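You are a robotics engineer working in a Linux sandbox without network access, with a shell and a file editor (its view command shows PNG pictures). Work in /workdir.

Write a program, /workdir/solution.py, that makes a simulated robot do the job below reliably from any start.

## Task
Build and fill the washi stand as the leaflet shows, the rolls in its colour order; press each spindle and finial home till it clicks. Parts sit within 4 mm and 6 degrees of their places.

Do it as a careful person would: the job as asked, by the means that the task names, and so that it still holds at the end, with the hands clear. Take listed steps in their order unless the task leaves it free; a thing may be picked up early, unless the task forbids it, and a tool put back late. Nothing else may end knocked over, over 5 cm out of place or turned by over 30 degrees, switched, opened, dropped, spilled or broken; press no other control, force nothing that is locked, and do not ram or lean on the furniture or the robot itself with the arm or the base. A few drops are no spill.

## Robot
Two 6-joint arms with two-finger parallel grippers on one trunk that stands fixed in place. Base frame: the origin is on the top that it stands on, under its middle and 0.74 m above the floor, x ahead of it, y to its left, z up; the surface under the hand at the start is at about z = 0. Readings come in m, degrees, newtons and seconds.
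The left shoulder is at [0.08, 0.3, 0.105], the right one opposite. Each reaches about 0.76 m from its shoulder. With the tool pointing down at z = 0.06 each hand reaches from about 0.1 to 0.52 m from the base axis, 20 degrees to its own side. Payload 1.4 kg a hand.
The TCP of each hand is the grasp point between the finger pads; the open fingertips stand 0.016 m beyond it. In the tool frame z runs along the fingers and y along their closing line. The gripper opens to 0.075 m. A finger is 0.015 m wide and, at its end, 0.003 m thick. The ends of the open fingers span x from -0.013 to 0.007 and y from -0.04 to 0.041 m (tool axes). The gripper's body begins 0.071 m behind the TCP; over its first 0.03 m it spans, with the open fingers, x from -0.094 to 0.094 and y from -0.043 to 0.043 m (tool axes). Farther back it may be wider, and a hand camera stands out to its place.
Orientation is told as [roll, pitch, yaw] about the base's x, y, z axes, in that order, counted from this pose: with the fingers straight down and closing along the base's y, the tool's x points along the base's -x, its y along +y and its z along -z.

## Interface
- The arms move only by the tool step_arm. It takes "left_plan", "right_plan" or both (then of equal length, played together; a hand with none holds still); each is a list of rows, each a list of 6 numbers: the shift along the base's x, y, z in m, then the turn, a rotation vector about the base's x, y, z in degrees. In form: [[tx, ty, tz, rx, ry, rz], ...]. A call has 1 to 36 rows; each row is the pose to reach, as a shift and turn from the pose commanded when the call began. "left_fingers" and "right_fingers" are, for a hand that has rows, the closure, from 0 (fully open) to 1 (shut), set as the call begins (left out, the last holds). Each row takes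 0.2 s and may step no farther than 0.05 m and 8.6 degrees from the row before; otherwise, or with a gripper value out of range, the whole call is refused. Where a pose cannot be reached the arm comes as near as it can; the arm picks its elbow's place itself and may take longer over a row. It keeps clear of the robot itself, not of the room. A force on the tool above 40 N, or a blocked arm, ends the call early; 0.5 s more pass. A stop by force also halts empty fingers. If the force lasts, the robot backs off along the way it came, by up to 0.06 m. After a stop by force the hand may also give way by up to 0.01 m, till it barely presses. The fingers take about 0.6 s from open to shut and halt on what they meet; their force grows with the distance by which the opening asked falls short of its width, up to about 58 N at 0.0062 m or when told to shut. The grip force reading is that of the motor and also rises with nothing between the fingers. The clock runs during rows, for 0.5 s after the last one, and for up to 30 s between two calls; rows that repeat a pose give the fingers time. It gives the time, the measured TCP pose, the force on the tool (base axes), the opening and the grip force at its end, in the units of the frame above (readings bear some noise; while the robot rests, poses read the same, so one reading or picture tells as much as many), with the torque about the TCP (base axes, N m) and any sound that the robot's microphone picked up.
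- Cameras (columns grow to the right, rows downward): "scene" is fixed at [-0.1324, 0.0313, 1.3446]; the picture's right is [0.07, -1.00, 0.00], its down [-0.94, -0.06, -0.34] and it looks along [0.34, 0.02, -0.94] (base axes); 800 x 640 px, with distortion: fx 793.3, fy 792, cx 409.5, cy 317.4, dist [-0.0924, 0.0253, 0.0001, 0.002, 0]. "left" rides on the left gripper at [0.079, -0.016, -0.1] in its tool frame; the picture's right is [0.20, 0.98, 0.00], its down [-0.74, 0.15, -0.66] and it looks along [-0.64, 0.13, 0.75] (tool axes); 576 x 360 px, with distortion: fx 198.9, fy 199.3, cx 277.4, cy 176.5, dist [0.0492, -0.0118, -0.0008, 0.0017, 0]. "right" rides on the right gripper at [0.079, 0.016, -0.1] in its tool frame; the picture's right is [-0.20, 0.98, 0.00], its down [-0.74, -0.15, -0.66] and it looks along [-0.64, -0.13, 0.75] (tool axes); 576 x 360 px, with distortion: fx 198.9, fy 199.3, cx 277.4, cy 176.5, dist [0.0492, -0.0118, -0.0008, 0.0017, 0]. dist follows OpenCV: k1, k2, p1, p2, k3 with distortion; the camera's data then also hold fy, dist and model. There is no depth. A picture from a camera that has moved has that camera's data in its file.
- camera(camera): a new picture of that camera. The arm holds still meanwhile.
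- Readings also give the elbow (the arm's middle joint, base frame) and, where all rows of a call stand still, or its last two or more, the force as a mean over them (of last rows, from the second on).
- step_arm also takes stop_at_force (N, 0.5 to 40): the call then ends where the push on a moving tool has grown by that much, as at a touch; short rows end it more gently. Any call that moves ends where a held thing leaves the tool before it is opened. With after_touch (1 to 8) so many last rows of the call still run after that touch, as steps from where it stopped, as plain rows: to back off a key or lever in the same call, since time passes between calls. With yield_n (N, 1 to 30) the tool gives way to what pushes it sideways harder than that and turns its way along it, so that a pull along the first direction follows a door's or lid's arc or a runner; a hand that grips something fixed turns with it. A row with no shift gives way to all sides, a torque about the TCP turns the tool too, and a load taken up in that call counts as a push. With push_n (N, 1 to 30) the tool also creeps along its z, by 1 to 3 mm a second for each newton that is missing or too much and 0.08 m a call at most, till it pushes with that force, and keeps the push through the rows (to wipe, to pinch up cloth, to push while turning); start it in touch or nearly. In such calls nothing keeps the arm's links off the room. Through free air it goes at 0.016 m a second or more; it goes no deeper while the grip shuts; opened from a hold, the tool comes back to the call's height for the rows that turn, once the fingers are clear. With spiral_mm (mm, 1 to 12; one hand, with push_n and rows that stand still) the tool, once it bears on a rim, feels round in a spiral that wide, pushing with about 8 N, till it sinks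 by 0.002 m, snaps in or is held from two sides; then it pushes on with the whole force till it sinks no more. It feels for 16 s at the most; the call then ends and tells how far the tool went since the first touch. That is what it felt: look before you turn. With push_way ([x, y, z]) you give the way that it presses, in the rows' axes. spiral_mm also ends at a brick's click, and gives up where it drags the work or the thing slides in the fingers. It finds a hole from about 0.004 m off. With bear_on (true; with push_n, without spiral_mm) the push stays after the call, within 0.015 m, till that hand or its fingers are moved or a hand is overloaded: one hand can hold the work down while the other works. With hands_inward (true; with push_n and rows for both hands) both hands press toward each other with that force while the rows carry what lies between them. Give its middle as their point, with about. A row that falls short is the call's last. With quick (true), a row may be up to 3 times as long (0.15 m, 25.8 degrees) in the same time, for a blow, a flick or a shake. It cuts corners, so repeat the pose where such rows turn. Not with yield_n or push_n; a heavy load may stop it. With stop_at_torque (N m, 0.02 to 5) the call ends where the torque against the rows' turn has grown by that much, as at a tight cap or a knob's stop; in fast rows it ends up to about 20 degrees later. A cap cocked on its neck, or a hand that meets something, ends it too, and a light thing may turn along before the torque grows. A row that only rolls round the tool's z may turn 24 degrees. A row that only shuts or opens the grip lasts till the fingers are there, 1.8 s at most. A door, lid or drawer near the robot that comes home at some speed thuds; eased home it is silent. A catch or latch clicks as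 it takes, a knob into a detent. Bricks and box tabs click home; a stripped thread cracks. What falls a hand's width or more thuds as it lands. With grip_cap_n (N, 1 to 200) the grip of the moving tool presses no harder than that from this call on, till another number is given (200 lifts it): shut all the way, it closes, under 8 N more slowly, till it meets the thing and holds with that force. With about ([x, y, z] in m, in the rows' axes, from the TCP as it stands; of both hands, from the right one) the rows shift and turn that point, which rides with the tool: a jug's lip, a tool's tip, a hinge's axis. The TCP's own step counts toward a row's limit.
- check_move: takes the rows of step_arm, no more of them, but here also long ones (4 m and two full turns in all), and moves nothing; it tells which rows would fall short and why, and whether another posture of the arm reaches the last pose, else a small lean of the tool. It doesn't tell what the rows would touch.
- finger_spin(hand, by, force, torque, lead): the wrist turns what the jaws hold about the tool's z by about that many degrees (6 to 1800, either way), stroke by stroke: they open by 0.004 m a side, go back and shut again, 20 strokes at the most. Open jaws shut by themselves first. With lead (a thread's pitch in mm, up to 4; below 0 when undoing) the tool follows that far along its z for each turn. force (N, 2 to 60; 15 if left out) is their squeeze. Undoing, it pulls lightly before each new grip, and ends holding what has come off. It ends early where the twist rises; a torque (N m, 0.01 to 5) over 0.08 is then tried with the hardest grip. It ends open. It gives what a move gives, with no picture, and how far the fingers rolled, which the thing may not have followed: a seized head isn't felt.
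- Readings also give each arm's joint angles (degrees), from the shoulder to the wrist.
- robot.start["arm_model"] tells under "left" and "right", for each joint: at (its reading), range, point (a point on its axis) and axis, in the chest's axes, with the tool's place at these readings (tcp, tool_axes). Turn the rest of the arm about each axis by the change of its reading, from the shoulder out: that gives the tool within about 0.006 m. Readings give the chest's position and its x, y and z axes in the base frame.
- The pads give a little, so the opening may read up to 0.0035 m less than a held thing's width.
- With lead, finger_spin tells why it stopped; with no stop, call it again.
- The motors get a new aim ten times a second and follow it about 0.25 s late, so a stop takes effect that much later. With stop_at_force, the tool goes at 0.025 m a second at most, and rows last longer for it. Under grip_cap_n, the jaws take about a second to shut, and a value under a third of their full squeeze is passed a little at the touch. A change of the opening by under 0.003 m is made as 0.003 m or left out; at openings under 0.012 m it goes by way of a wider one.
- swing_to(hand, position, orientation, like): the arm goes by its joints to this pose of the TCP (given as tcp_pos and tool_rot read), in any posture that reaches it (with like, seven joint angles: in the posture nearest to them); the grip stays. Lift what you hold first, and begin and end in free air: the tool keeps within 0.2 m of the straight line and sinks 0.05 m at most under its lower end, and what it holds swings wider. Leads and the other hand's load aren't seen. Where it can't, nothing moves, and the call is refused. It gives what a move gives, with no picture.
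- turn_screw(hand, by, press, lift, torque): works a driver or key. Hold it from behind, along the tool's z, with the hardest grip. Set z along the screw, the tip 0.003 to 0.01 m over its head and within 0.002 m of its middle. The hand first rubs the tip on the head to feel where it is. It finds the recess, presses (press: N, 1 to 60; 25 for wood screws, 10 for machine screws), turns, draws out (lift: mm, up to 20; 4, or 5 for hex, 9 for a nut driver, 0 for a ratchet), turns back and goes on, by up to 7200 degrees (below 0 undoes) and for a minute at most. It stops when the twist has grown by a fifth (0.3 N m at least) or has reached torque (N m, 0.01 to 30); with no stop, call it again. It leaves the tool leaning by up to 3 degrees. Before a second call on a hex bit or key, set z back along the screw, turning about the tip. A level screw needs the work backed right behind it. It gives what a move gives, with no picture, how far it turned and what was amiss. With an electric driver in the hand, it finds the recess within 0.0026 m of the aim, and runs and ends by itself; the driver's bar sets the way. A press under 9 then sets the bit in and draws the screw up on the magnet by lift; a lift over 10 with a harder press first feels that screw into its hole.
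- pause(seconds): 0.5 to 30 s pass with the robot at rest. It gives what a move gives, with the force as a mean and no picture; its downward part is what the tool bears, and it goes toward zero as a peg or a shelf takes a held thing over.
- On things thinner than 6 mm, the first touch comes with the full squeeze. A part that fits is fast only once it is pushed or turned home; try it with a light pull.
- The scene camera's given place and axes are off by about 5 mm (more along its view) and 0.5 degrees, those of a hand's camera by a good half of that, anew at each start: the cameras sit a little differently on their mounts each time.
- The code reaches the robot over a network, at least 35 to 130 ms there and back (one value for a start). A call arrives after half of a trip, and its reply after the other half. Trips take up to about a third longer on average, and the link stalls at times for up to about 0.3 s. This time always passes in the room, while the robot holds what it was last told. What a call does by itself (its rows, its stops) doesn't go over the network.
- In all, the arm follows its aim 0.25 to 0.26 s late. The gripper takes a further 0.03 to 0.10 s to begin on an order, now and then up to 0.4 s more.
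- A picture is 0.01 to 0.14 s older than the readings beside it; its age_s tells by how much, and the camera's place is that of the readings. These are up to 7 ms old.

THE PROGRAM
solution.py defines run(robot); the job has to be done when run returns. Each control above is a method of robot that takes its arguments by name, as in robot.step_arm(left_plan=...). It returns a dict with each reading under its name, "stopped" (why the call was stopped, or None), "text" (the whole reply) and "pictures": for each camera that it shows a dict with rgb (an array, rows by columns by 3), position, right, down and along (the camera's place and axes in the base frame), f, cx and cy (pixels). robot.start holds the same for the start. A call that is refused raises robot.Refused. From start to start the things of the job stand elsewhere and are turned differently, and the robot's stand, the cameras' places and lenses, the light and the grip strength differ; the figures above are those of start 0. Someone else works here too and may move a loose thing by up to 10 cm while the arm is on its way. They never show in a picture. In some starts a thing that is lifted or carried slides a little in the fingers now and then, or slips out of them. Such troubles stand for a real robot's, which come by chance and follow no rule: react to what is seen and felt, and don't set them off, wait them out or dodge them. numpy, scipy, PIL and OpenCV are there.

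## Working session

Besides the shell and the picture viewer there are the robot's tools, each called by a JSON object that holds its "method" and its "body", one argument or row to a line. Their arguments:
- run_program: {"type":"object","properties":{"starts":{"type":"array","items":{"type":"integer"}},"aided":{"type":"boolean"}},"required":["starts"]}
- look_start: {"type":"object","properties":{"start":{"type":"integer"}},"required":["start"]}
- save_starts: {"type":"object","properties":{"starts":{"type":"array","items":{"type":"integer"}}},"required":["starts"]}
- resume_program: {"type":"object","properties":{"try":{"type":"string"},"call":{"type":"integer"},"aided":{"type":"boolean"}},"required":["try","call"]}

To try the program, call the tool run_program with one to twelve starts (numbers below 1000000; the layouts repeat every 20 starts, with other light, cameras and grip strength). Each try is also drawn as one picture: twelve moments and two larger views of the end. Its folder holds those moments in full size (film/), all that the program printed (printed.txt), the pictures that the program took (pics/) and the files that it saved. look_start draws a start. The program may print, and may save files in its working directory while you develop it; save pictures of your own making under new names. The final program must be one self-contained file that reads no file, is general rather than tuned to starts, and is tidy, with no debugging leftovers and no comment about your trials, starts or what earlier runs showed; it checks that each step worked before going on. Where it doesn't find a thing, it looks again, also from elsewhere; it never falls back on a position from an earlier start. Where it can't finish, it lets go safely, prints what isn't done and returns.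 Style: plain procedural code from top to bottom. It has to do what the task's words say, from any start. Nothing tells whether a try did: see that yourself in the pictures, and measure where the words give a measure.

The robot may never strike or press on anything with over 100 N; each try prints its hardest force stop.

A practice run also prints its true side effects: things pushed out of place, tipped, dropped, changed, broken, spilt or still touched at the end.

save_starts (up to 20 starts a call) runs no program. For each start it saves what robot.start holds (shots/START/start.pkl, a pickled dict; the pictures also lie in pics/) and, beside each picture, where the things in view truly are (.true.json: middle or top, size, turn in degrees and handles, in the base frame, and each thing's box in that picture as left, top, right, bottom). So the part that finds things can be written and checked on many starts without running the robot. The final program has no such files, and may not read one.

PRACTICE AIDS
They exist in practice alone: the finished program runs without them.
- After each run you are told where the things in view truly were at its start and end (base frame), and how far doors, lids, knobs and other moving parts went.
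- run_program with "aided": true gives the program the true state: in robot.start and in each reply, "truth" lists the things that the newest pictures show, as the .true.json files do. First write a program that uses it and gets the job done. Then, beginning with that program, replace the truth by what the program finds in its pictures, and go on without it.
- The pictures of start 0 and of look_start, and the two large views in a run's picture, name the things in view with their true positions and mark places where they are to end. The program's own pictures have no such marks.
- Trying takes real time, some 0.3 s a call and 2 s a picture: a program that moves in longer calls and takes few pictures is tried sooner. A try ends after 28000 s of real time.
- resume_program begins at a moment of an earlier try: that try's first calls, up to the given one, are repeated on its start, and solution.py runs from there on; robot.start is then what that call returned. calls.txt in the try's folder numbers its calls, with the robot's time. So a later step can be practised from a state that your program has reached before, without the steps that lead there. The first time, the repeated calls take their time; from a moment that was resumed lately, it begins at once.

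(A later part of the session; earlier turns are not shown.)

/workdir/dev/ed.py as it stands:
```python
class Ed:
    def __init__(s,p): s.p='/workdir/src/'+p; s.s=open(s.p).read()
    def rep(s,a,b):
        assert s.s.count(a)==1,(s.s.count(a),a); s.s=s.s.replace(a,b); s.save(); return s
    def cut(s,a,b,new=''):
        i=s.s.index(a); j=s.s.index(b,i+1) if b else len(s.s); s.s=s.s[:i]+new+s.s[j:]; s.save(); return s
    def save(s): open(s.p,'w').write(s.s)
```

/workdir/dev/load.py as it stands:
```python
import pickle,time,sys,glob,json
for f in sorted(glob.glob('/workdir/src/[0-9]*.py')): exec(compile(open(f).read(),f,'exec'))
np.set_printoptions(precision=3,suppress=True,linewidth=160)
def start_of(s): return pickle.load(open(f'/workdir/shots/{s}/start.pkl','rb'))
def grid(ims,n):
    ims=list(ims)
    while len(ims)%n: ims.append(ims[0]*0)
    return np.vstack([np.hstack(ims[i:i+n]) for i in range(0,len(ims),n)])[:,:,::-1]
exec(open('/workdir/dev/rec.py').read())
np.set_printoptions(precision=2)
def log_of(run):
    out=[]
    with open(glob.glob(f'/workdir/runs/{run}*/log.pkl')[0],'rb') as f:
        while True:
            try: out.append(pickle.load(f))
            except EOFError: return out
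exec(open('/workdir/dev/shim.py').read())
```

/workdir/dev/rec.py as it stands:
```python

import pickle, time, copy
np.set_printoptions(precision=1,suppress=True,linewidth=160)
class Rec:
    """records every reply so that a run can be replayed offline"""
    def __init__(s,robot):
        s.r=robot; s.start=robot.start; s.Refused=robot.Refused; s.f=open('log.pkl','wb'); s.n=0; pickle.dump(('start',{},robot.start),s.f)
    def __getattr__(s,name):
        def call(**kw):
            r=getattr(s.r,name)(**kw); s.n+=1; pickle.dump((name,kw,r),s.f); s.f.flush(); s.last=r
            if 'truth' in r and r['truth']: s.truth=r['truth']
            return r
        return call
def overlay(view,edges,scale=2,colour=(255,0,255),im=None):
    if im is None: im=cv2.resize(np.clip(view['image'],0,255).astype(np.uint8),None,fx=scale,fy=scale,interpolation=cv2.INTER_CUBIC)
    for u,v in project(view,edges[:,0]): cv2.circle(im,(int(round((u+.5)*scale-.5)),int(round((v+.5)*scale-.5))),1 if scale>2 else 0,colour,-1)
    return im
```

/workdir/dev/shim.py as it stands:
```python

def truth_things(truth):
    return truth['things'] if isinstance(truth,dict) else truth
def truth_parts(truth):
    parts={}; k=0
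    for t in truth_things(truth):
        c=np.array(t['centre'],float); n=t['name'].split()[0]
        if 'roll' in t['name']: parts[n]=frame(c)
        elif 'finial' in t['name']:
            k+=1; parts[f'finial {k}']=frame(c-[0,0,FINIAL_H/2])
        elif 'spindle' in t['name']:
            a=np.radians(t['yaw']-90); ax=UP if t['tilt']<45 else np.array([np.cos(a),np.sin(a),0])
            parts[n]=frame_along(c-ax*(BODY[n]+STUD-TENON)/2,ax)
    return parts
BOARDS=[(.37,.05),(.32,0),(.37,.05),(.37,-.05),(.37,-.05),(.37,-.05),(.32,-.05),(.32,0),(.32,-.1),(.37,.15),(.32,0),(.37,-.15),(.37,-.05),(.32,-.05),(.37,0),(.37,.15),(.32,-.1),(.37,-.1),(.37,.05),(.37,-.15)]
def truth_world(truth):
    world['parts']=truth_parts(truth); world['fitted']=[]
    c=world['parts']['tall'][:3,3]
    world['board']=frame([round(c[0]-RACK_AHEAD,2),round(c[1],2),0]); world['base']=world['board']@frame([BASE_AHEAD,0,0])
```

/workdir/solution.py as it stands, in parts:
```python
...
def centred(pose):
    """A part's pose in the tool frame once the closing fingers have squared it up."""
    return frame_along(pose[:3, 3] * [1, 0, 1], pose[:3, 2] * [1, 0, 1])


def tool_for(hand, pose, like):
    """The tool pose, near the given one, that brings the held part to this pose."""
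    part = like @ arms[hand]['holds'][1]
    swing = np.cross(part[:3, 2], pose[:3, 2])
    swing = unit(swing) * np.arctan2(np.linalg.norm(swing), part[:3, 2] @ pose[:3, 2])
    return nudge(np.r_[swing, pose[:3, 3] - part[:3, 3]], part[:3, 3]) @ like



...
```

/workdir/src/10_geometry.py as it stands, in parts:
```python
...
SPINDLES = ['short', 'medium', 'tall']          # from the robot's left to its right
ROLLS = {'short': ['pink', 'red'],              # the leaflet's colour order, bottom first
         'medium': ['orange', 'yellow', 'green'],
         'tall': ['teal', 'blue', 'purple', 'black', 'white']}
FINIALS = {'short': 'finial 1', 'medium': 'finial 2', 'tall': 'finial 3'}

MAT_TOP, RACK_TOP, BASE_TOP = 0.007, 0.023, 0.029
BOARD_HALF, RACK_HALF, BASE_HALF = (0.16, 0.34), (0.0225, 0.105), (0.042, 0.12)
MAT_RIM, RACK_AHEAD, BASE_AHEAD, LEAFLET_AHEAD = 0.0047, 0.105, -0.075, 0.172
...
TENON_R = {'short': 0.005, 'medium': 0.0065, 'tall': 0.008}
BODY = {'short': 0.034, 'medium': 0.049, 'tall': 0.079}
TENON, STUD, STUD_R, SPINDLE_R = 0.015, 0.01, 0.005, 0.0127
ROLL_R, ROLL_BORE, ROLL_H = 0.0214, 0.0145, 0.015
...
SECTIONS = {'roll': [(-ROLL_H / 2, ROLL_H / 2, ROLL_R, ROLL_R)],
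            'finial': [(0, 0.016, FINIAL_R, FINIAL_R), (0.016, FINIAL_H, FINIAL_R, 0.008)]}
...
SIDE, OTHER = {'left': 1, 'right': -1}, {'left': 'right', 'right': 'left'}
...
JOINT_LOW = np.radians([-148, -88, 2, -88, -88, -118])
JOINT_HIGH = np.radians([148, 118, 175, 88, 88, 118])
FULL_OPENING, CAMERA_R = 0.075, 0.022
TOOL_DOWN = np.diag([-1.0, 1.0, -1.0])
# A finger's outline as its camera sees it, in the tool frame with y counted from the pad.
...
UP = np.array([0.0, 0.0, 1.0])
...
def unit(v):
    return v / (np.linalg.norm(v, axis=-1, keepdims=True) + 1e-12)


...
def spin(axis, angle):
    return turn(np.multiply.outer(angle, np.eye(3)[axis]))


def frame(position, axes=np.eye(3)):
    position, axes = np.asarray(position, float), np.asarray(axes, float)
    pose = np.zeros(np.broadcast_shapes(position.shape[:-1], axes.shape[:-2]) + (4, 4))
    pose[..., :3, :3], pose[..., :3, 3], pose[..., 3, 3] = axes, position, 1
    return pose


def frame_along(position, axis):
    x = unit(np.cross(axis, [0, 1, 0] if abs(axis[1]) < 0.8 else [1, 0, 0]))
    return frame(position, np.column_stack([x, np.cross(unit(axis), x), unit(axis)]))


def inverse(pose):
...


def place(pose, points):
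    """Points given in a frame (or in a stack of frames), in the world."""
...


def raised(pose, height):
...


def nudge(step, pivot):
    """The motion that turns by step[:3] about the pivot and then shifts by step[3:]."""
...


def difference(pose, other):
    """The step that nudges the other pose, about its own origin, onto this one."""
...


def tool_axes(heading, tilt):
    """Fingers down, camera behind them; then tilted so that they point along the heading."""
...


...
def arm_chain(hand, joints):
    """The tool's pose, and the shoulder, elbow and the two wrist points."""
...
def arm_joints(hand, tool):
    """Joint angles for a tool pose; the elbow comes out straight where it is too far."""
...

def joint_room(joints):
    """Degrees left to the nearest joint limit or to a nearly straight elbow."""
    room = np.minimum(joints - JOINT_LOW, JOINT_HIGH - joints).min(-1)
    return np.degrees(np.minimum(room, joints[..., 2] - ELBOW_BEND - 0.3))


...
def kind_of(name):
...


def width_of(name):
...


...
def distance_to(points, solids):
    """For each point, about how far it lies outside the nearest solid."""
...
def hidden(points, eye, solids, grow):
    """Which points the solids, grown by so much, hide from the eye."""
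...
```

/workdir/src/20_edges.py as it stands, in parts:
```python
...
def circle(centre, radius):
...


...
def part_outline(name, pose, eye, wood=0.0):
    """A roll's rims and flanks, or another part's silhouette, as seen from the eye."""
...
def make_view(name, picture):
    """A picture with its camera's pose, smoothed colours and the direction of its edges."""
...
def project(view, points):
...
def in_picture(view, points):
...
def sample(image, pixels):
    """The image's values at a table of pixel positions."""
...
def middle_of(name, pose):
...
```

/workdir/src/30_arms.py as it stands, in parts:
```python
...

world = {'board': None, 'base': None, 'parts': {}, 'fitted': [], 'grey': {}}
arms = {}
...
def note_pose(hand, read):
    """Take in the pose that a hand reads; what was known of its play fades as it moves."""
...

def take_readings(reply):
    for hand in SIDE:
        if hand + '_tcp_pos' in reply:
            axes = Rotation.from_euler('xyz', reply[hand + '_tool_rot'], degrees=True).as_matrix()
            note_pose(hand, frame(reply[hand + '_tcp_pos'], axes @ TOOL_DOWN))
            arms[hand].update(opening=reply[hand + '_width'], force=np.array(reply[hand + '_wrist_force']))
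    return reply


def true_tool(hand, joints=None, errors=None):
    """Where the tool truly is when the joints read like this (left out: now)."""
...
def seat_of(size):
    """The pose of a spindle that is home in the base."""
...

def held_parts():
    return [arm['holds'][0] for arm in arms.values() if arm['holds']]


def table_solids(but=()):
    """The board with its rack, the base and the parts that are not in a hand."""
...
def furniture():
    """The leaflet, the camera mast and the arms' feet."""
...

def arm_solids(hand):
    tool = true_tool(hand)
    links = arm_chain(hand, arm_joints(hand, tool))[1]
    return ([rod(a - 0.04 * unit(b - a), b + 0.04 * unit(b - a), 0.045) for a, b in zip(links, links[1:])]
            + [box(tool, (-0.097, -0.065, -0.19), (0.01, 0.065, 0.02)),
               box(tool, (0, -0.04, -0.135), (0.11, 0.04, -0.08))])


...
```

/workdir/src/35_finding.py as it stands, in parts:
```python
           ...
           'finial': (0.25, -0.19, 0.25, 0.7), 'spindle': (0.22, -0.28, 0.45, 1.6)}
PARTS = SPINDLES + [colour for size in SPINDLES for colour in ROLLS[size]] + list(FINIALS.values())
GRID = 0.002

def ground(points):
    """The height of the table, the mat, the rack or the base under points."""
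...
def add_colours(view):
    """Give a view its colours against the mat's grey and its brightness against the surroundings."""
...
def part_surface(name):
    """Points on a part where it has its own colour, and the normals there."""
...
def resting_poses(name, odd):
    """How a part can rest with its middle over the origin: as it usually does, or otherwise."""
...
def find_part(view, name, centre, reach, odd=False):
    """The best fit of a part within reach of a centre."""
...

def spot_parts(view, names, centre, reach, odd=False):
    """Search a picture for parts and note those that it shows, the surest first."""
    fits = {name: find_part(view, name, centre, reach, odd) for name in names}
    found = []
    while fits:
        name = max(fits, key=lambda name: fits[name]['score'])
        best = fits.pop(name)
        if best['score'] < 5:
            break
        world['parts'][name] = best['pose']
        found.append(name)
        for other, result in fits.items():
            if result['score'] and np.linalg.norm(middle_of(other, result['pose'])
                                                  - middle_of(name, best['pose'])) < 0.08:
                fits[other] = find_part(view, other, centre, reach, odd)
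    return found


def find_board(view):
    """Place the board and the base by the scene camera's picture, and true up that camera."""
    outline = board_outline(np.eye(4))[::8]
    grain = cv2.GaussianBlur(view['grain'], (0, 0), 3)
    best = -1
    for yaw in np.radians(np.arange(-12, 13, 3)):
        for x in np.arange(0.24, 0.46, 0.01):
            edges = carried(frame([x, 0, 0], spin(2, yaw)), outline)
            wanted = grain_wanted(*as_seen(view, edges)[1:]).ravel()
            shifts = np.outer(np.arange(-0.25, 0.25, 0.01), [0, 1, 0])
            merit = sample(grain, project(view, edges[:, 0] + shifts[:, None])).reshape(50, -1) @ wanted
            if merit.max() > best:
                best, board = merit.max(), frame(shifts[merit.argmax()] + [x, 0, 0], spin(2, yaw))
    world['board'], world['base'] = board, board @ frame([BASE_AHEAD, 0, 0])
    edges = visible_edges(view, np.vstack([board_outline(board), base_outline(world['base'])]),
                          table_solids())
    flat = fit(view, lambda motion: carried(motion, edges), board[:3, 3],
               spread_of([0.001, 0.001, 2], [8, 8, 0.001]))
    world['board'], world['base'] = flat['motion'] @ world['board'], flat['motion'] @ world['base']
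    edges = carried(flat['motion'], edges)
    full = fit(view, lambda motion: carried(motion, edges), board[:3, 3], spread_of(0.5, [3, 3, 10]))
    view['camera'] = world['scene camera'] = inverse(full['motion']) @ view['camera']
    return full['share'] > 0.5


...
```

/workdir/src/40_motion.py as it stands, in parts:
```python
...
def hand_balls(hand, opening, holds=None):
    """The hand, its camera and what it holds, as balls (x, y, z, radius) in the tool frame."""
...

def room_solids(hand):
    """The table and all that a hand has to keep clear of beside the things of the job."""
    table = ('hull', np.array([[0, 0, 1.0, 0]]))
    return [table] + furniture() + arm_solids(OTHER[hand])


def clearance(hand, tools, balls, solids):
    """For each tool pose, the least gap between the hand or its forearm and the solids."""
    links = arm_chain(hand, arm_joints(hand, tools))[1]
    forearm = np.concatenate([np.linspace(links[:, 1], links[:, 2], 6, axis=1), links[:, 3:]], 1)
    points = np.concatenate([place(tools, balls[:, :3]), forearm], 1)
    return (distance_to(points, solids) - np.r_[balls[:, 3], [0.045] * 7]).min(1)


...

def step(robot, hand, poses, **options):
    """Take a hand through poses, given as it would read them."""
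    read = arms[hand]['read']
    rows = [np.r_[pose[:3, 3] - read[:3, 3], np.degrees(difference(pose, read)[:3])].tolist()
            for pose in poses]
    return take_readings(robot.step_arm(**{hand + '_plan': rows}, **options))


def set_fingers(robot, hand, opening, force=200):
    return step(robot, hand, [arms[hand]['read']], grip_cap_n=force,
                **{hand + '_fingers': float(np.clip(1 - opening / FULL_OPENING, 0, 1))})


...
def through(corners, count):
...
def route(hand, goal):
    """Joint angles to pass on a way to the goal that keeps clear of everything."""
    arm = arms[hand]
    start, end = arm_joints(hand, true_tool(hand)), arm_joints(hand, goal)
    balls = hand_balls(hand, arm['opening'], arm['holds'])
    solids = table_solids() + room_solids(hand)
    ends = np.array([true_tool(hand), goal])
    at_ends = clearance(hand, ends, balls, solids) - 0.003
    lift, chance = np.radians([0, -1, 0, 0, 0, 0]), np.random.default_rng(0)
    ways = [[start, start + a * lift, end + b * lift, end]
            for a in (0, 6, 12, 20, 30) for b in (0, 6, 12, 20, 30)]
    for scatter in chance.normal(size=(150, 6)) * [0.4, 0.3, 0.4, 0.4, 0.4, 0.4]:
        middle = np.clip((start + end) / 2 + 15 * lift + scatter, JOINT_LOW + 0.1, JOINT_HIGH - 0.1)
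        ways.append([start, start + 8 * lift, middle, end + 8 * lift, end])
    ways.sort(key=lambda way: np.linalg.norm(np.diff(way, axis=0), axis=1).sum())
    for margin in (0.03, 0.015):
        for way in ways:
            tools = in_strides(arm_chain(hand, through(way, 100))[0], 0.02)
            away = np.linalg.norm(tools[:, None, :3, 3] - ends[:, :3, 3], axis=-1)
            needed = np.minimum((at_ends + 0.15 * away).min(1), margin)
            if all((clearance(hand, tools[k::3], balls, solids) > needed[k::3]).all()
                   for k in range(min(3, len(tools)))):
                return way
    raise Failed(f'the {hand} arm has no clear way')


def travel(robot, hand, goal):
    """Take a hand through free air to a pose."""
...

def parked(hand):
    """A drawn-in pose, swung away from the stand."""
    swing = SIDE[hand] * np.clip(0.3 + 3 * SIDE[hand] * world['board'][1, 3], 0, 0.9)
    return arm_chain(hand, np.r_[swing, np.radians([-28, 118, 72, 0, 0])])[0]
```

View /workdir/v/a.png

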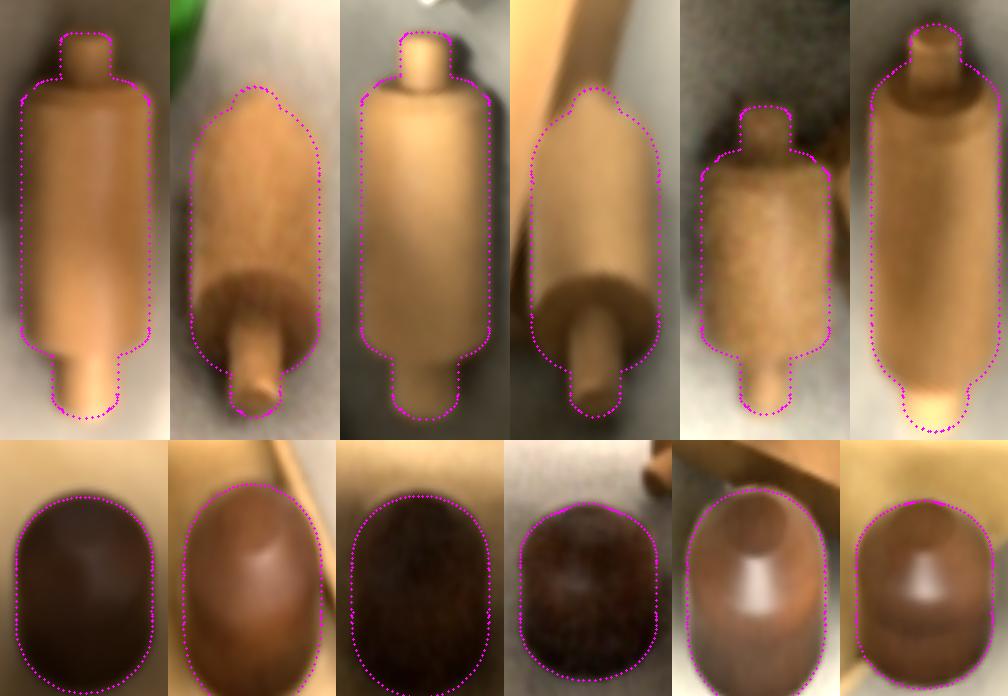

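```bash
cd /workdir && cat > /tmp/e.py <<'EOF'
exec(open('/workdir/dev/ed.py').read())
e=Ed('10_geometry.py')
e.rep('''JOINT_HIGH = np.radians([148, 118, 175, 88, 88, 118])
''','''JOINT_HIGH = np.radians([148, 118, 175, 88, 88, 118])
JOINT_STIFFNESS = np.array([80, 80, 80, 10, 10, 10])        # N m per radian
''')
e.rep('''def joint_room(joints):''','''def joint_torques(hand, tool, point):
    """What each joint has to bring up for the tool to press down with 1 N at a point that it carries."""
    joints, local = arm_joints(hand, tool), inverse(tool) @ np.r_[point, 1]
    heights = [(arm_chain(hand, joints + 1e-5 * row)[0][..., 2, :] * local).sum(-1) for row in np.eye(6)]
    return (np.stack(heights, -1) - (arm_chain(hand, joints)[0][..., 2, :] * local).sum(-1)[..., None]) / -1e-5


def joint_room(joints):''')
e=Ed('30_arms.py')
e.rep("'fitted': [], 'grey': {}}","'fitted': [], 'grey': {}, 'clicks': 0, 'mirages': []}")
e.rep('''def take_readings(reply):
''','''def take_readings(reply):
    world['clicks'] += any(word in str(reply.get('heard')) for word in ('snap', 'click'))
''')
e.rep('''def arm_solids(hand):
    tool = true_tool(hand)
''','''def arm_solids(hand, tool=None):
    tool = true_tool(hand) if tool is None else tool
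''')
e.rep('''def held_parts():''','''def place_of(name):
    """A part's pose on the finished stand, and how far above that it comes clear."""
    for size in SPINDLES:
        if name == size:
            return seat_of(size), TENON
        if name == FINIALS[size]:
            return raised(seat_of(size), BODY[size]), STUD
        if name in ROLLS[size]:
            below = ROLLS[size].index(name) * ROLL_H
            return raised(seat_of(size), below + ROLL_H / 2), BODY[size] + STUD - below


def loose_parts():
    return [name for name in PARTS if name not in world['fitted'] + held_parts()]


def held_parts():''')
e=Ed('35_finding.py')
e.rep("PARTS = SPINDLES + [colour for size in SPINDLES for colour in ROLLS[size]] + list(FINIALS.values())\n","")
e.rep('''def spot_parts(view, names, centre, reach, odd=False):''','''def in_plain_view(view, name, pose):
    points = place(pose, part_surface(name)[0])
    return np.mean(in_picture(view, points) & ~hidden(points, view['camera'][:3, 3],
                                                      view['blockers'] + table_solids(but=[name])[1:], 0.002)) > 0.7


def spot_parts(view, names, centre, reach, odd=False):''')
e.rep('''def find_board(view):''','''def review(view, centre, reach):
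    """Bring what is known of the loose parts around a centre up to date."""
    near = {name: world['parts'].pop(name) for name in loose_parts() if name in world['parts']
            and np.linalg.norm((middle_of(name, world['parts'][name]) - centre)[:2]) < reach - 0.01}
    names = [name for name in loose_parts() if name not in world['parts'] or name in SPINDLES]
    spot_parts(view, names, centre, reach)
    for name, pose in near.items():
        middle = middle_of(name, pose)
        if distance_to(middle, table_solids()[3:]) < 0.004:
            continue
        for twin in FINIALS.values() if kind_of(name) == 'finial' else [name]:
            if twin in world['parts'] or twin not in names:
                continue
            if not in_plain_view(view, twin, pose):
                world['parts'][twin] = pose
            else:
                spot_parts(view, [twin], middle, 0.03, odd=True)
            break


def find_board(view):''')
e=Ed('10_geometry.py')
e.rep("""'tall': 'finial 3'}
""","""'tall': 'finial 3'}
PARTS = SPINDLES + [colour for size in SPINDLES for colour in ROLLS[size]] + list(FINIALS.values())
""")
e=Ed('40_motion.py')
e.cut("def room_solids(","def clearance(",'''def room_solids(hand, other_tool=None):
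    """The table and all that a hand has to keep clear of beside the things of the job."""
    table = ('hull', np.array([[0, 0, 1.0, 0]]))
    return [table] + furniture() + arm_solids(OTHER[hand], other_tool)


''')
e.cut("def step(robot","def set_fingers(",'''def step(robot, hand, poses, origin=None, **options):
    """Take a hand through poses, given as it would read them, from where it is or from an origin."""
    origin = arms[hand]['read'] if origin is None else origin
    rows = [np.r_[pose[:3, 3] - origin[:3, 3], np.degrees(difference(pose, origin)[:3])].tolist()
            for pose in poses]
    return take_readings(robot.step_arm(**{hand + '_plan': rows}, **options))


''')
e.rep('''    ways.sort(key''','''    ways.sort(key''')
e.cut("def parked(hand)",None,'''def shift(robot, hand, height):
    """Move a hand's command straight up or down, wherever the hand has got to."""
    count = int(abs(height) / 0.02) + 1
    return step(robot, hand, raised(arms[hand]['read'], height * np.minimum(np.arange(1, count + 2) / count, 1)))


def parked(hand):
    """A drawn-in pose, swung away from the stand."""
    swing = SIDE[hand] * np.clip(0.3 + 3 * SIDE[hand] * world['board'][1, 3], 0, 0.9)
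    return arm_chain(hand, np.r_[swing, np.radians([-28, 118, 72, 0, 0])])[0]


def park(robot, hand):
    if np.linalg.norm(difference(parked(hand), true_tool(hand))[3:]) > 0.03:
        travel(robot, hand, parked(hand))


def viewpoint(hand, spot, distance, swing=0.0):
    """A tool pose with room around it from which the hand's camera sees a spot, or None."""
    outward = np.arctan2(spot[1] - 0.3 * SIDE[hand], spot[0] - 0.06)
    turns, tilts, extra = np.mgrid[-0.9:0.91:0.3, -0.1:0.9:0.15, 0:0.13:0.04].reshape(3, -1)
    tools = frame(spot, tool_axes(outward + swing + turns, tilts)) @ frame(np.outer(distance + extra, -UP))
    solids = table_solids() + room_solids(hand, parked(OTHER[hand]))
    gap = clearance(hand, tools, hand_balls(hand, FULL_OPENING), solids)
    possible = (joint_room(arm_joints(hand, tools)) > 10) & (gap > 0.035)
    cost = np.abs(turns) + np.abs(tilts - 0.2) + 8 * extra
    return tools[possible][cost[possible].argmin()] if possible.any() else None


''')
EOF
python3 /tmp/e.py; cat > src/50_grips.py <<'EOF'
# ---------------------------------------------------------------- choosing a grip

PINCH = np.array([-0.003, 0, 0.0117])           # the point of the tool that goes on a part's axis
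TURNS = frame(np.zeros(3), spin(2, np.radians(np.arange(0, 360, 10))))
LEANS = np.radians(np.r_[-140:-60:10, -60:61:5, 70:141:10])
WIDE, NARROW = 0.016, 0.008                     # how much wider than a part the fingers open
HOVER = 0.055


def grips_on(name):
    """The tool's poses on a part, and what speaks against each: a lean, a shallow or off-centre hold."""
    if name in SPINDLES:
        usual = np.full(len(LEANS), min(0.7 * BODY[name], 0.048))
        heights = [usual, usual * 0 + 0.4 * BODY[name]]
    else:
        tips = np.maximum(0.0053 * np.cos(LEANS) + 0.0095 * np.abs(np.sin(LEANS)), 0.005)
        usual = SECTIONS[kind_of(name)][0][0] + 0.0022 + tips
        heights = [usual, usual + 0.003]
    grips = [frame(np.outer(height, UP), tool_axes(0, LEANS)) @ frame(-PINCH) for height in heights]
    against = 0.25 * np.abs(LEANS - 0.2) if name not in SPINDLES else 0.1 * np.abs(LEANS)
    return np.concatenate(grips), np.r_[against, against + 0.3]


def best_turns(hand, name, pose, grips, margins, rise):
    """For each grip on a part in this pose: the best tool pose round the part, its merit and opening.

    A merit near 1 is ample room for the joints and the hand, one below 0 is none.
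    """
    tools = pose @ TURNS @ grips[:, None]
    room = np.minimum(joint_room(arm_joints(hand, tools)), joint_room(arm_joints(hand, raised(tools, rise))))
    possible = (room > 4) & (tools[..., 2, 2] < -0.45) & (np.abs(tools[..., 2, 1]) < 0.36)
    ease = np.minimum(room / 14, 1) + room / 400 - 0.5 * np.abs(tools[..., 2, 1])
    solids = table_solids(but=[name]) + room_solids(hand, parked(OTHER[hand]))
    merit, openings = np.full(room.shape, -1.0), np.zeros(room.shape)
    for margin in margins:
        wanted = possible & (merit < ease - 0.3)
        if not wanted.any():
            break
        balls = hand_balls(hand, width_of(name) + margin)
        balls[:, 3] += 0.03 * np.linalg.norm(balls[:, :3] * [1, 0, 1] - [0, 0, 0.017], axis=1)
        gap = clearance(hand, raised(tools[wanted], 0.004), balls, solids)
        gap[clearance(hand, tools[wanted], balls, solids) < 0] = -1
        value = np.minimum(gap / 0.005, 1) + ease[wanted] - 1 - 0.25 * (margin != margins[0])
        value = np.where(gap > 0, np.maximum(value, 0.01), -1)
        openings[wanted] = np.where(value > merit[wanted], width_of(name) + margin, openings[wanted])
        merit[wanted] = np.maximum(merit[wanted], value)
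    best = np.arange(len(grips)), merit.argmax(1)
    return {'tools': tools[best], 'merit': merit[best], 'opening': openings[best]}


def ways_to_take(name, pose):
    grips = grips_on(name)[0]
    return {hand: best_turns(hand, name, pose, grips, (WIDE, NARROW), HOVER) for hand in SIDE}


def ways_to_seat(name):
    (pose, rise), grips = place_of(name), grips_on(name)[0]
    return {hand: best_turns(hand, name, pose, grips, (NARROW,), rise + 0.015) for hand in SIDE}


def best_move(name, taking, leaving, favoured=None):
    """The hand and grip that do best both where the part is taken and where it is left."""
    moves = []
    for hand in SIDE:
        merit = np.minimum(taking[hand]['merit'], leaving[hand]['merit'])
        merit = np.where(merit > 0, np.maximum(merit - grips_on(name)[1] + 0.1 * (hand == favoured), merit / 100), -1)
        k = merit.argmax()
        moves.append({'hand': hand, 'merit': merit[k], 'tool': taking[hand]['tools'][k],
                      'opening': taking[hand]['opening'][k], 'lean': LEANS[k % len(LEANS)]})
    return max(moves, key=lambda move: move['merit'])


def free_poses(name):
    """Poses in which a part can rest on open, level ground; roomy ones near the stand first."""
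    spots = np.mgrid[0.14:0.45:0.02, -0.3:0.31:0.02, 0:1].reshape(3, -1).T + [0, world['board'][1, 3], 0]
    spots[:, 2] = ground(spots)
    level = np.ptp(ground(spots[:, None] + circle(0 * UP, 0.035)[::10, 0]), axis=1) == 0
    gap = distance_to(spots + 0.015 * UP, table_solids(but=[name])[1:] + furniture())
    worth = np.minimum(gap, 0.08) - 0.1 * np.linalg.norm(spots - seat_of('medium')[:3, 3] * [1, 0.5, 1], axis=1)
    chosen = []
    for k in np.argsort(-worth):
        if level[k] and gap[k] > 0.045 and all(np.linalg.norm(spots[k] - spot) > 0.05 for spot in chosen):
            chosen.append(spots[k])
    poses = resting_poses(name, False)[::2] + (resting_poses(name, True)[1:] if kind_of(name) == 'finial' else [])
    pairs = sorted(((a, b) for a in range(min(len(chosen), 12)) for b in range(len(poses))),
                   key=lambda pair: pair[0] // 3 + 9 * (pair[1] > 0 and name not in SPINDLES))
    return [frame(chosen[a]) @ poses[b] for a, b in pairs]


def plan_move(name, favoured=None):
    """How to take a part: straight to its place or, where no grip serves both, to a resting pose."""
    taking, seating = ways_to_take(name, world['parts'][name]), ways_to_seat(name)
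    best = dict(best_move(name, taking, seating, favoured), rest=None)
    if best['merit'] > 0.4 or max(ways['merit'].max() for ways in taking.values()) < 0:
        return best
    for pose in free_poses(name):
        resting = ways_to_take(name, pose)
        first, second = best_move(name, taking, resting), best_move(name, resting, seating)
        merit = min(first['merit'] + 0.1, second['merit'], 0.8) * 0.7
        if merit > best['merit']:
            best = dict(first, merit=merit, rest=pose)
        if second['merit'] > 0.7 and first['merit'] > best_move(name, taking, taking)['merit'] - 0.15:
            break
    return best


EOF
cat > dev/t5.py <<'EOF'
exec(open('/workdir/dev/load.py').read())
import os
for s in map(int,sys.argv[1:]):
    st=start_of(s); T=json.load(open(f'/workdir/shots/{s}/pics/000_scene.true.json')); arms.clear(); take_readings(st); truth_world(T)
    v=make_view('scene',st['pictures']['scene']); v['blockers']=arm_solids('left')+arm_solids('right'); B=world['board']; find_board(v); v['blockers']+=furniture(); add_colours(v)
    v['camera']=B@inverse(world['board'])@v['camera']; world['board']=B; world['base']=B@frame([BASE_AHEAD,0,0])
    out=f'{s}:'; t=time.time()
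    for name in SPINDLES[:2]:
        if name not in world['parts']: continue
        c=middle_of(name,world['parts'].pop(name)); f=find_part(v,name,c,0.02)
        if f['score']: world['parts'][name]=f['pose']
        else: out+=f' {name} unseen|'
    for h in SIDE: note_pose(h,parked(h))
    for name in PARTS:
        if name in world['parts']:
            m=plan_move(name)
            if m['merit']<0.6 or m['rest'] is not None or name in SPINDLES[:2]: out+=f" {name} {m['merit']:.2f} {m['hand'][0]} {np.degrees(m['lean']):.0f}{' relay' if m['rest'] is not None else ''}|"
        world['parts'][name]=place_of(name)[0]
    print(out,f'{time.time()-t:.0f}s',flush=True)
EOF
(python3 dev/t5.py 0 1 2 3 4 5 6 7 8 9 > /tmp/o1 2>&1 & python3 dev/t5.py 10 11 12 13 14 15 16 17 18 19 > /tmp/o2 2>&1; wait); cat /tmp/o1 /tmp/o2
```

```text
0: short 0.56 r 100 relay| medium 0.99 l 50| 24s
1: medium unseen| short 0.07 l 90 relay| 26s
2: short 0.98 l -55| medium 0.94 l -50| 21s
3: short 0.97 r -60| medium 0.56 l 55| 23s
4: short 0.97 r -50| medium 0.32 l 130 relay| 23s
5: short 0.56 l 110 relay| medium 0.98 r -55| 24s
6: short 0.12 r 130 relay| medium 0.99 r -55| 23s
7: short 0.07 l 80 relay| medium 0.98 r -55| 25s
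8: short 0.93 r 60| medium -1.00 l -140| 25s
9: short 0.75 l -55| medium 0.97 r -45| 23s
10: short 0.96 r -55| medium 0.93 r 60| 24s
11: short unseen| medium 0.51 r 110 relay| 19s
12: short 0.96 l -55| medium 0.63 r 60| 21s
13: short 0.98 r -50| medium 0.07 l 100 relay| 26s
14: short 1.00 l -45| medium 0.56 r 110 relay| 24s
15: short -1.00 l -140| medium 0.64 r 60| 21s
16: short unseen| medium 0.98 r -55| 24s
17: short 0.95 l -55| medium 0.95 r -55| 21s
18: short 0.34 l 70 relay| medium 0.98 l -55| 24s
19: short -1.00 l -140| medium -1.00 l -140| 19s
```

```bash
cd /workdir && ls src && cat > /tmp/a.py <<'EOF'
exec(open('/workdir/dev/load.py').read())
ims=[]
for s,name in [(1,'short'),(6,'short'),(7,'short'),(8,'medium'),(13,'medium'),(15,'short'),(19,'short'),(19,'medium'),(11,'short'),(16,'short')]:
    st=start_of(s); T=json.load(open(f'/workdir/shots/{s}/pics/000_scene.true.json')); arms.clear(); take_readings(st); truth_world(T)
    v=make_view('scene',st['pictures']['scene']); v['blockers']=arm_solids('left')+arm_solids('right'); B=world['board']; find_board(v); v['blockers']+=furniture(); add_colours(v)
    v['camera']=B@inverse(world['board'])@v['camera']; world['board']=B; world['base']=B@frame([BASE_AHEAD,0,0])
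    c=middle_of(name,world['parts'].pop(name)); f=find_part(v,name,c,0.02)
    x,y=np.mgrid[0.08:-0.08:-0.0007,0.08:-0.08:-0.0007]
    im=np.clip(sample(v['image'],project(v,c+np.dstack([x,y,0*x]))),0,255).astype(np.uint8)
    if f['score']:
        for p in part_outline(name,f['pose'],v['camera'][:3,3])[::2,0]: cv2.circle(im,(int((c[1]+.08-p[1])/.0007),int((c[0]+.08-p[0])/.0007)),0,(255,0,255),-1)
        print(s,name,(c-B[:3,3])*1000,f['pose'][:3,2],(middle_of(name,f['pose'])-c)*1000)
    cv2.putText(im,f'{s} {name}',(3,15),0,.5,(255,255,0)); ims.append(im)
cv2.imwrite('v/a.png',grid(ims,5))
EOF
python3 /tmp/a.py
```

```text
10_geometry.py
20_edges.py
30_arms.py
35_finding.py
40_motion.py
50_grips.py
1 short [146.  49.  20.] [0.36 0.93 0.  ] [ 0.55 -0.44 -0.36]
6 short [105. 127.  20.] [ 0.97 -0.24 -0.  ] [ 0.18  1.64 -0.27]
7 short [64. 96. 20.] [ 0.06 -1.   -0.  ] [-3.54  1.02 -0.23]
8 medium [65. 78. 20.] [-0.08  1.   -0.  ] [-0.16  0.77 -0.25]
13 medium [152.  88.  20.] [-0.45 -0.89 -0.  ] [-0.7   0.85 -0.33]
15 short [ 67. -55.  20.] [-0.17  0.98  0.  ] [-0.9  -1.87 -0.1 ]
19 short [150.  70.  20.] [0.44 0.9  0.  ] [ 0.72 -0.13 -0.25]
19 medium [ 123. -124.   20.] [-0.97  0.23 -0.  ] [-0.93  0.76 -0.14]
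```

View /workdir/v/a.png

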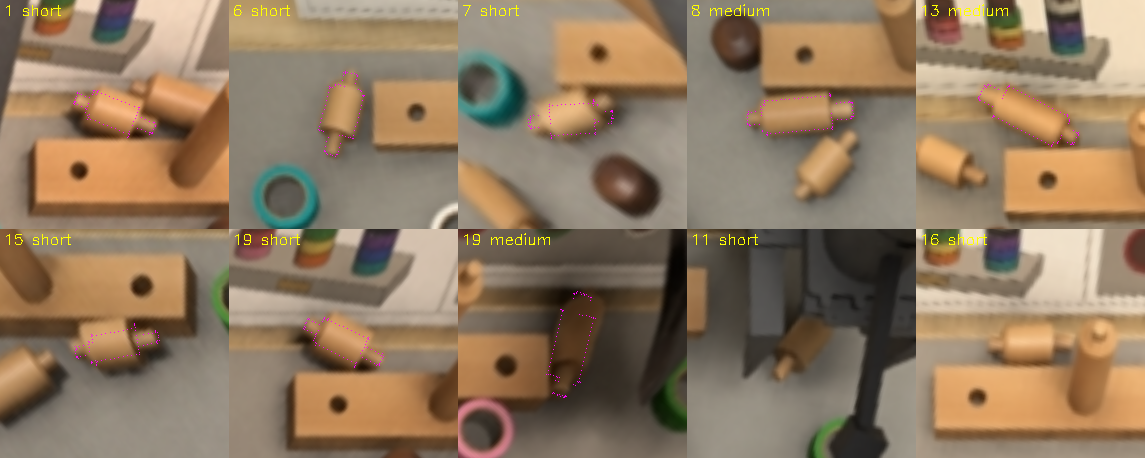

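```bash
cd /workdir && cat > src/50_grips.py <<'EOF'
# ---------------------------------------------------------------- choosing a grip

PINCH = np.array([-0.003, 0, 0.0117])           # the point of the tool that goes on a part's axis
TURNS = frame(np.zeros(3), spin(2, np.radians(np.arange(0, 360, 10))))
LEANS = np.radians(np.r_[-140:-60:10, -60:61:5, 70:141:10])
WIDE, NARROW = 0.016, 0.008                     # how much wider than a part the fingers open
HOVER = 0.055


def grips_at(heights, leans, width, against):
    """Tool poses on a part: where on its axis, how far leaning from it, and what speaks against each."""
    heights = np.broadcast_to(heights, leans.shape)
    return {'poses': frame(np.outer(heights, UP), tool_axes(0, leans)) @ frame(-PINCH),
            'width': width, 'against': against}


def peg_grips(shoulder, way, length, radius):
    """Grips on a spindle's tenon or stud that keep the fingers just off its shoulder."""
    corners = np.array([(6.5, 0, -30), (6.5, 0, 18), (-9, 0, 17), (-48, 0, -30)]) / 1000
    leans = LEANS[np.abs(np.cos(LEANS)) < 0.7]
    finger = (through(corners, 40) - PINCH) @ np.swapaxes(tool_axes(0, leans), 1, 2)
    back = -way * finger[..., 2]
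    off = np.where(np.abs(finger[..., 0]) < SPINDLE_R, back, -1).max(1) + 0.002
    begins = off - np.where(np.abs(finger[..., 0]) < 0.001, back, -1).max(1)
    good = length - begins > 0.0065
    return grips_at(shoulder + way * off[good], leans[good], 2 * radius, 0.1 + 0.002 / (length - begins[good]))


def grip_sets(name):
    """The usual grips on a part, then others for tight spots; those on pegs serve only to shift it."""
    if name in SPINDLES:
        against = 0.1 * np.abs(LEANS)
        return [grips_at(min(0.7 * BODY[name], 0.048), LEANS, width_of(name), against),
                grips_at(0.4 * BODY[name], LEANS, width_of(name), against + 0.2),
                peg_grips(0, -1, TENON, TENON_R[name]), peg_grips(BODY[name], 1, STUD, STUD_R)]
    tips = np.maximum(0.0053 * np.cos(LEANS) + 0.0095 * np.abs(np.sin(LEANS)), 0.005)
    lowest, against = SECTIONS[kind_of(name)][0][0] + 0.0022 + tips, 0.25 * np.abs(LEANS - 0.2)
    return [grips_at(lowest, LEANS, width_of(name), against),
            grips_at(lowest + 0.003, LEANS, width_of(name), against + 0.25)]


def backed_off(tool, distance):
    """The tool drawn back as nearly upward as it can go in the plane of its fingers."""
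    across = tool[..., :3, 1]
    return frame(distance * unit(UP - across[..., 2:] * across)) @ tool


def best_turns(hand, name, pose, grips, margins, rise):
    """For each grip on a part in this pose: the best tool pose round the part, its merit and opening.

    A merit near 1 is ample room for the joints and the hand, one below 0 is none.
    """
    tools = pose @ TURNS @ grips['poses'][:, None]
    room = np.minimum(*(joint_room(arm_joints(hand, backed_off(tools, back))) for back in (0, rise)))
    possible = (room > 4) & (tools[..., 2, 2] < -0.45) & (np.abs(tools[..., 2, 1]) < 0.65)
    ease = np.minimum(room / 14, 1) + room / 400 - 0.4 * np.abs(tools[..., 2, 1])
    solids = table_solids(but=[name]) + room_solids(hand, parked(OTHER[hand]))
    merit, openings = np.full(room.shape, -1.0), np.zeros(room.shape)
    for margin in margins:
        balls = hand_balls(hand, grips['width'] + margin)
        balls[:, 3] += 0.03 * np.linalg.norm(balls[:, :3] * [1, 0, 1] - [0, 0, 0.017], axis=1)
        free = possible & (merit.max(1, keepdims=True) < ease - 0.25)
        free[free] = clearance(hand, tools[free], balls, solids) > 0
        gap = np.minimum(*(clearance(hand, backed_off(tools[free], back), balls, solids)
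                           for back in (0.004, 0.018)))
        value = np.minimum(gap / 0.005, 1) + ease[free] - 1 - 0.2 * (margin != margins[0])
        value = np.where(gap > 0, np.maximum(value, 0.01), -1)
        openings[free] = np.where(value > merit[free], grips['width'] + margin, openings[free])
        merit[free] = np.maximum(merit[free], value)
    best = np.arange(len(tools)), merit.argmax(1)
    return {'tools': tools[best], 'merit': merit[best], 'opening': openings[best]}


def ways_at(name, pose, grips, margins=(WIDE, NARROW), rise=HOVER):
    return {hand: best_turns(hand, name, pose, grips, margins, rise) for hand in SIDE}


def best_move(grips, taking, leaving, favoured=None):
    """The hand and grip that do best both where a part is taken and where it is left."""
    moves = []
    for hand in SIDE:
        merit = np.minimum(taking[hand]['merit'], leaving[hand]['merit'])
        merit = np.where(merit > 0, np.maximum(merit - grips['against'], merit / 100), -1)
        k = merit.argmax()
        moves.append({'hand': hand, 'merit': merit[k], 'tool': taking[hand]['tools'][k], 'rest': None,
                      'opening': taking[hand]['opening'][k], 'width': grips['width']})
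    return max(moves, key=lambda move: move['merit'] * (1.2 if move['hand'] == favoured else 1))


def free_poses(name):
    """Poses in which a part can rest on open, level ground; roomy ones near the stand first."""
    spots = np.mgrid[0.14:0.45:0.02, -0.3:0.31:0.02, 0:1].reshape(3, -1).T + [0, world['board'][1, 3], 0]
    spots[:, 2] = ground(spots)
    level = np.ptp(ground(spots[:, None] + circle(0 * UP, 0.035)[::10, 0]), axis=1) == 0
    gap = distance_to(spots + 0.015 * UP, table_solids(but=[name])[1:] + furniture())
    worth = np.minimum(gap, 0.08) - 0.1 * np.linalg.norm(spots - seat_of('medium')[:3, 3] * [1, 0.5, 1], axis=1)
    chosen = []
    for k in np.argsort(-worth):
        if level[k] and gap[k] > 0.045 and all(np.linalg.norm(spots[k] - spot) > 0.05 for spot in chosen):
            chosen.append(spots[k])
    poses = resting_poses(name, False)[::2] + (resting_poses(name, True)[1:] if kind_of(name) == 'finial' else [])
    pairs = sorted(((a, b) for a in range(min(len(chosen), 12)) for b in range(len(poses))),
                   key=lambda pair: pair[0] // 3 + 9 * (pair[1] > 0 and name not in SPINDLES))
    return [frame(chosen[a]) @ poses[b] for a, b in pairs]


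def best_take(name, pose):
    """The merit of the best way to take hold of a part at all."""
    takings = [(grips, ways_at(name, pose, grips)) for grips in grip_sets(name)]
    return max(best_move(grips, taking, taking)['merit'] for grips, taking in takings)


def plan_move(name, favoured=None, aside=False):
    """How to take a part: straight to its place or, where no grip serves both, to a resting pose."""
    sets, (seat, rise) = grip_sets(name), place_of(name)
    takings, seatings, best = [], [], {'merit': -1}
    for grips in sets:
        takings.append(ways_at(name, world['parts'][name], grips))
        if grips['width'] == width_of(name) and not aside:
            seatings.append(ways_at(name, seat, grips, (NARROW,), rise + 0.015))
            best = max(best, best_move(grips, takings[-1], seatings[-1], favoured), key=lambda move: move['merit'])
            if best['merit'] > 0.5:
                return best
    reachable = [best_move(grips, taking, taking)['merit'] for grips, taking in zip(sets, takings)]
    for pose in free_poses(name) if max(reachable) > best['merit'] else []:
        onward = 1 if aside else best_move(sets[0], ways_at(name, pose, sets[0]), seatings[0])['merit']
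        for grips, taking, merit in zip(sets, takings, reachable):
            if min(merit, 0.7 * onward) > max(best['merit'], 0):
                move = best_move(grips, taking, ways_at(name, pose, grips, (NARROW,)), favoured)
                if min(move['merit'], 0.7 * onward) > best['merit']:
                    best = dict(move, merit=min(move['merit'], 0.7 * onward), rest=pose)
        if best['merit'] > min(0.5, 0.8 * max(reachable)):
            break
    return best


def centred(pose):
    """A part's pose in the tool frame once the closing fingers have squared it up."""
    return frame_along(pose[:3, 3] * [1, 0, 1], pose[:3, 2] * [1, 0, 1])


def tool_for(hand, pose, like):
    """The tool pose, near the given one, that brings the held part to this pose."""
    part = like @ arms[hand]['holds'][1]
    swing = np.cross(part[:3, 2], pose[:3, 2])
    swing = unit(swing) * np.arctan2(np.linalg.norm(swing), part[:3, 2] @ pose[:3, 2])
    return nudge(np.r_[swing, pose[:3, 3] - part[:3, 3]], part[:3, 3]) @ like


EOF
python3 - <<'EOF'
exec(open('/workdir/dev/ed.py').read())
e=Ed('40_motion.py')
e.rep('''    """For each tool pose, the least gap between the hand or its forearm and the solids."""
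''','''    """For each tool pose, the least gap between the hand or its forearm and the solids."""
    if not len(tools):
        return np.zeros(0)
''')
s=open('/workdir/dev/t5.py').read()
s=s.replace("""{np.degrees(m['lean']):.0f}""","""w{m['width']*1000:.0f} tilt {np.degrees(np.arccos(-m['tool'][2,2])):.0f}""").replace("            m=plan_move(name)\n","""            t1=time.time(); m=plan_move(name)
            if m['merit']<0.45 and name in SPINDLES[:2]:
                out+=f" ({m['merit']:.2f} {time.time()-t1:.0f}s, tall first)"; world['parts']['tall']=seat_of('tall'); m=plan_move(name)
            if m['merit']<0: out+=f' {name} NONE|'; continue
""").replace("for name in PARTS:","for name in SPINDLES[:2]:")
open('/workdir/dev/t5.py','w').write(s)
EOF
export OMP_NUM_THREADS=1 OPENBLAS_NUM_THREADS=1; (python3 dev/t5.py 0 1 2 3 4 5 6 7 8 9 > /tmp/o1 2>&1 & python3 dev/t5.py 10 11 12 13 14 15 16 17 18 19 > /tmp/o2 2>&1; wait); cat /tmp/o1 /tmp/o2
```

```text
0: short 0.66 r w25 tilt 10 relay| medium 0.99 l w25 tilt 40| 2s
1: medium unseen| (0.30 1s, tall first) short 0.39 l w10 tilt 20 relay| 3s
2: short 0.98 l w25 tilt 35| medium 0.94 l w25 tilt 40| 1s
3: short 0.97 r w25 tilt 30| medium 0.68 l w25 tilt 36| 2s
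4: short 0.97 r w25 tilt 40| medium 0.68 r w13 tilt 30 relay| 3s
5: short 0.67 l w25 tilt 20 relay| medium 0.98 r w25 tilt 35| 2s
6: short 0.62 l w10 tilt 30 relay| medium 0.99 r w25 tilt 35| 3s
7: short 0.55 l w10 tilt 20 relay| medium 0.98 r w25 tilt 35| 3s
8: short 0.93 r w25 tilt 30| medium 0.67 l w10 tilt 40 relay| 3s
9: short 0.80 l w25 tilt 35| medium 0.97 r w25 tilt 45| 1s
10: short 0.96 r w25 tilt 35| medium 0.93 r w25 tilt 30| 2s
11: short unseen| medium 0.65 r w25 tilt 20 relay| 2s
12: short 0.96 l w25 tilt 35| medium 0.62 r w25 tilt 36| 1s
13: short 0.98 r w25 tilt 40| (0.22 2s, tall first) medium 0.22 l w25 tilt 14 relay| 4s
14: short 1.00 l w25 tilt 45| medium 0.62 r w25 tilt 20 relay| 2s
15: (0.11 1s, tall first) short 0.59 l w10 tilt 35 relay| medium 0.63 r w25 tilt 36| 3s
16: short unseen| medium 0.98 r w25 tilt 35| 1s
17: short 0.95 l w25 tilt 35| medium 0.95 r w25 tilt 35| 1s
18: short 0.62 l w10 tilt 10 relay| medium 0.98 l w25 tilt 35| 2s
19: (0.09 1s, tall first) short 0.27 r w25 tilt 41 relay| (0.37 2s, tall first) medium 0.37 r w13 tilt 22 relay| 6s
```

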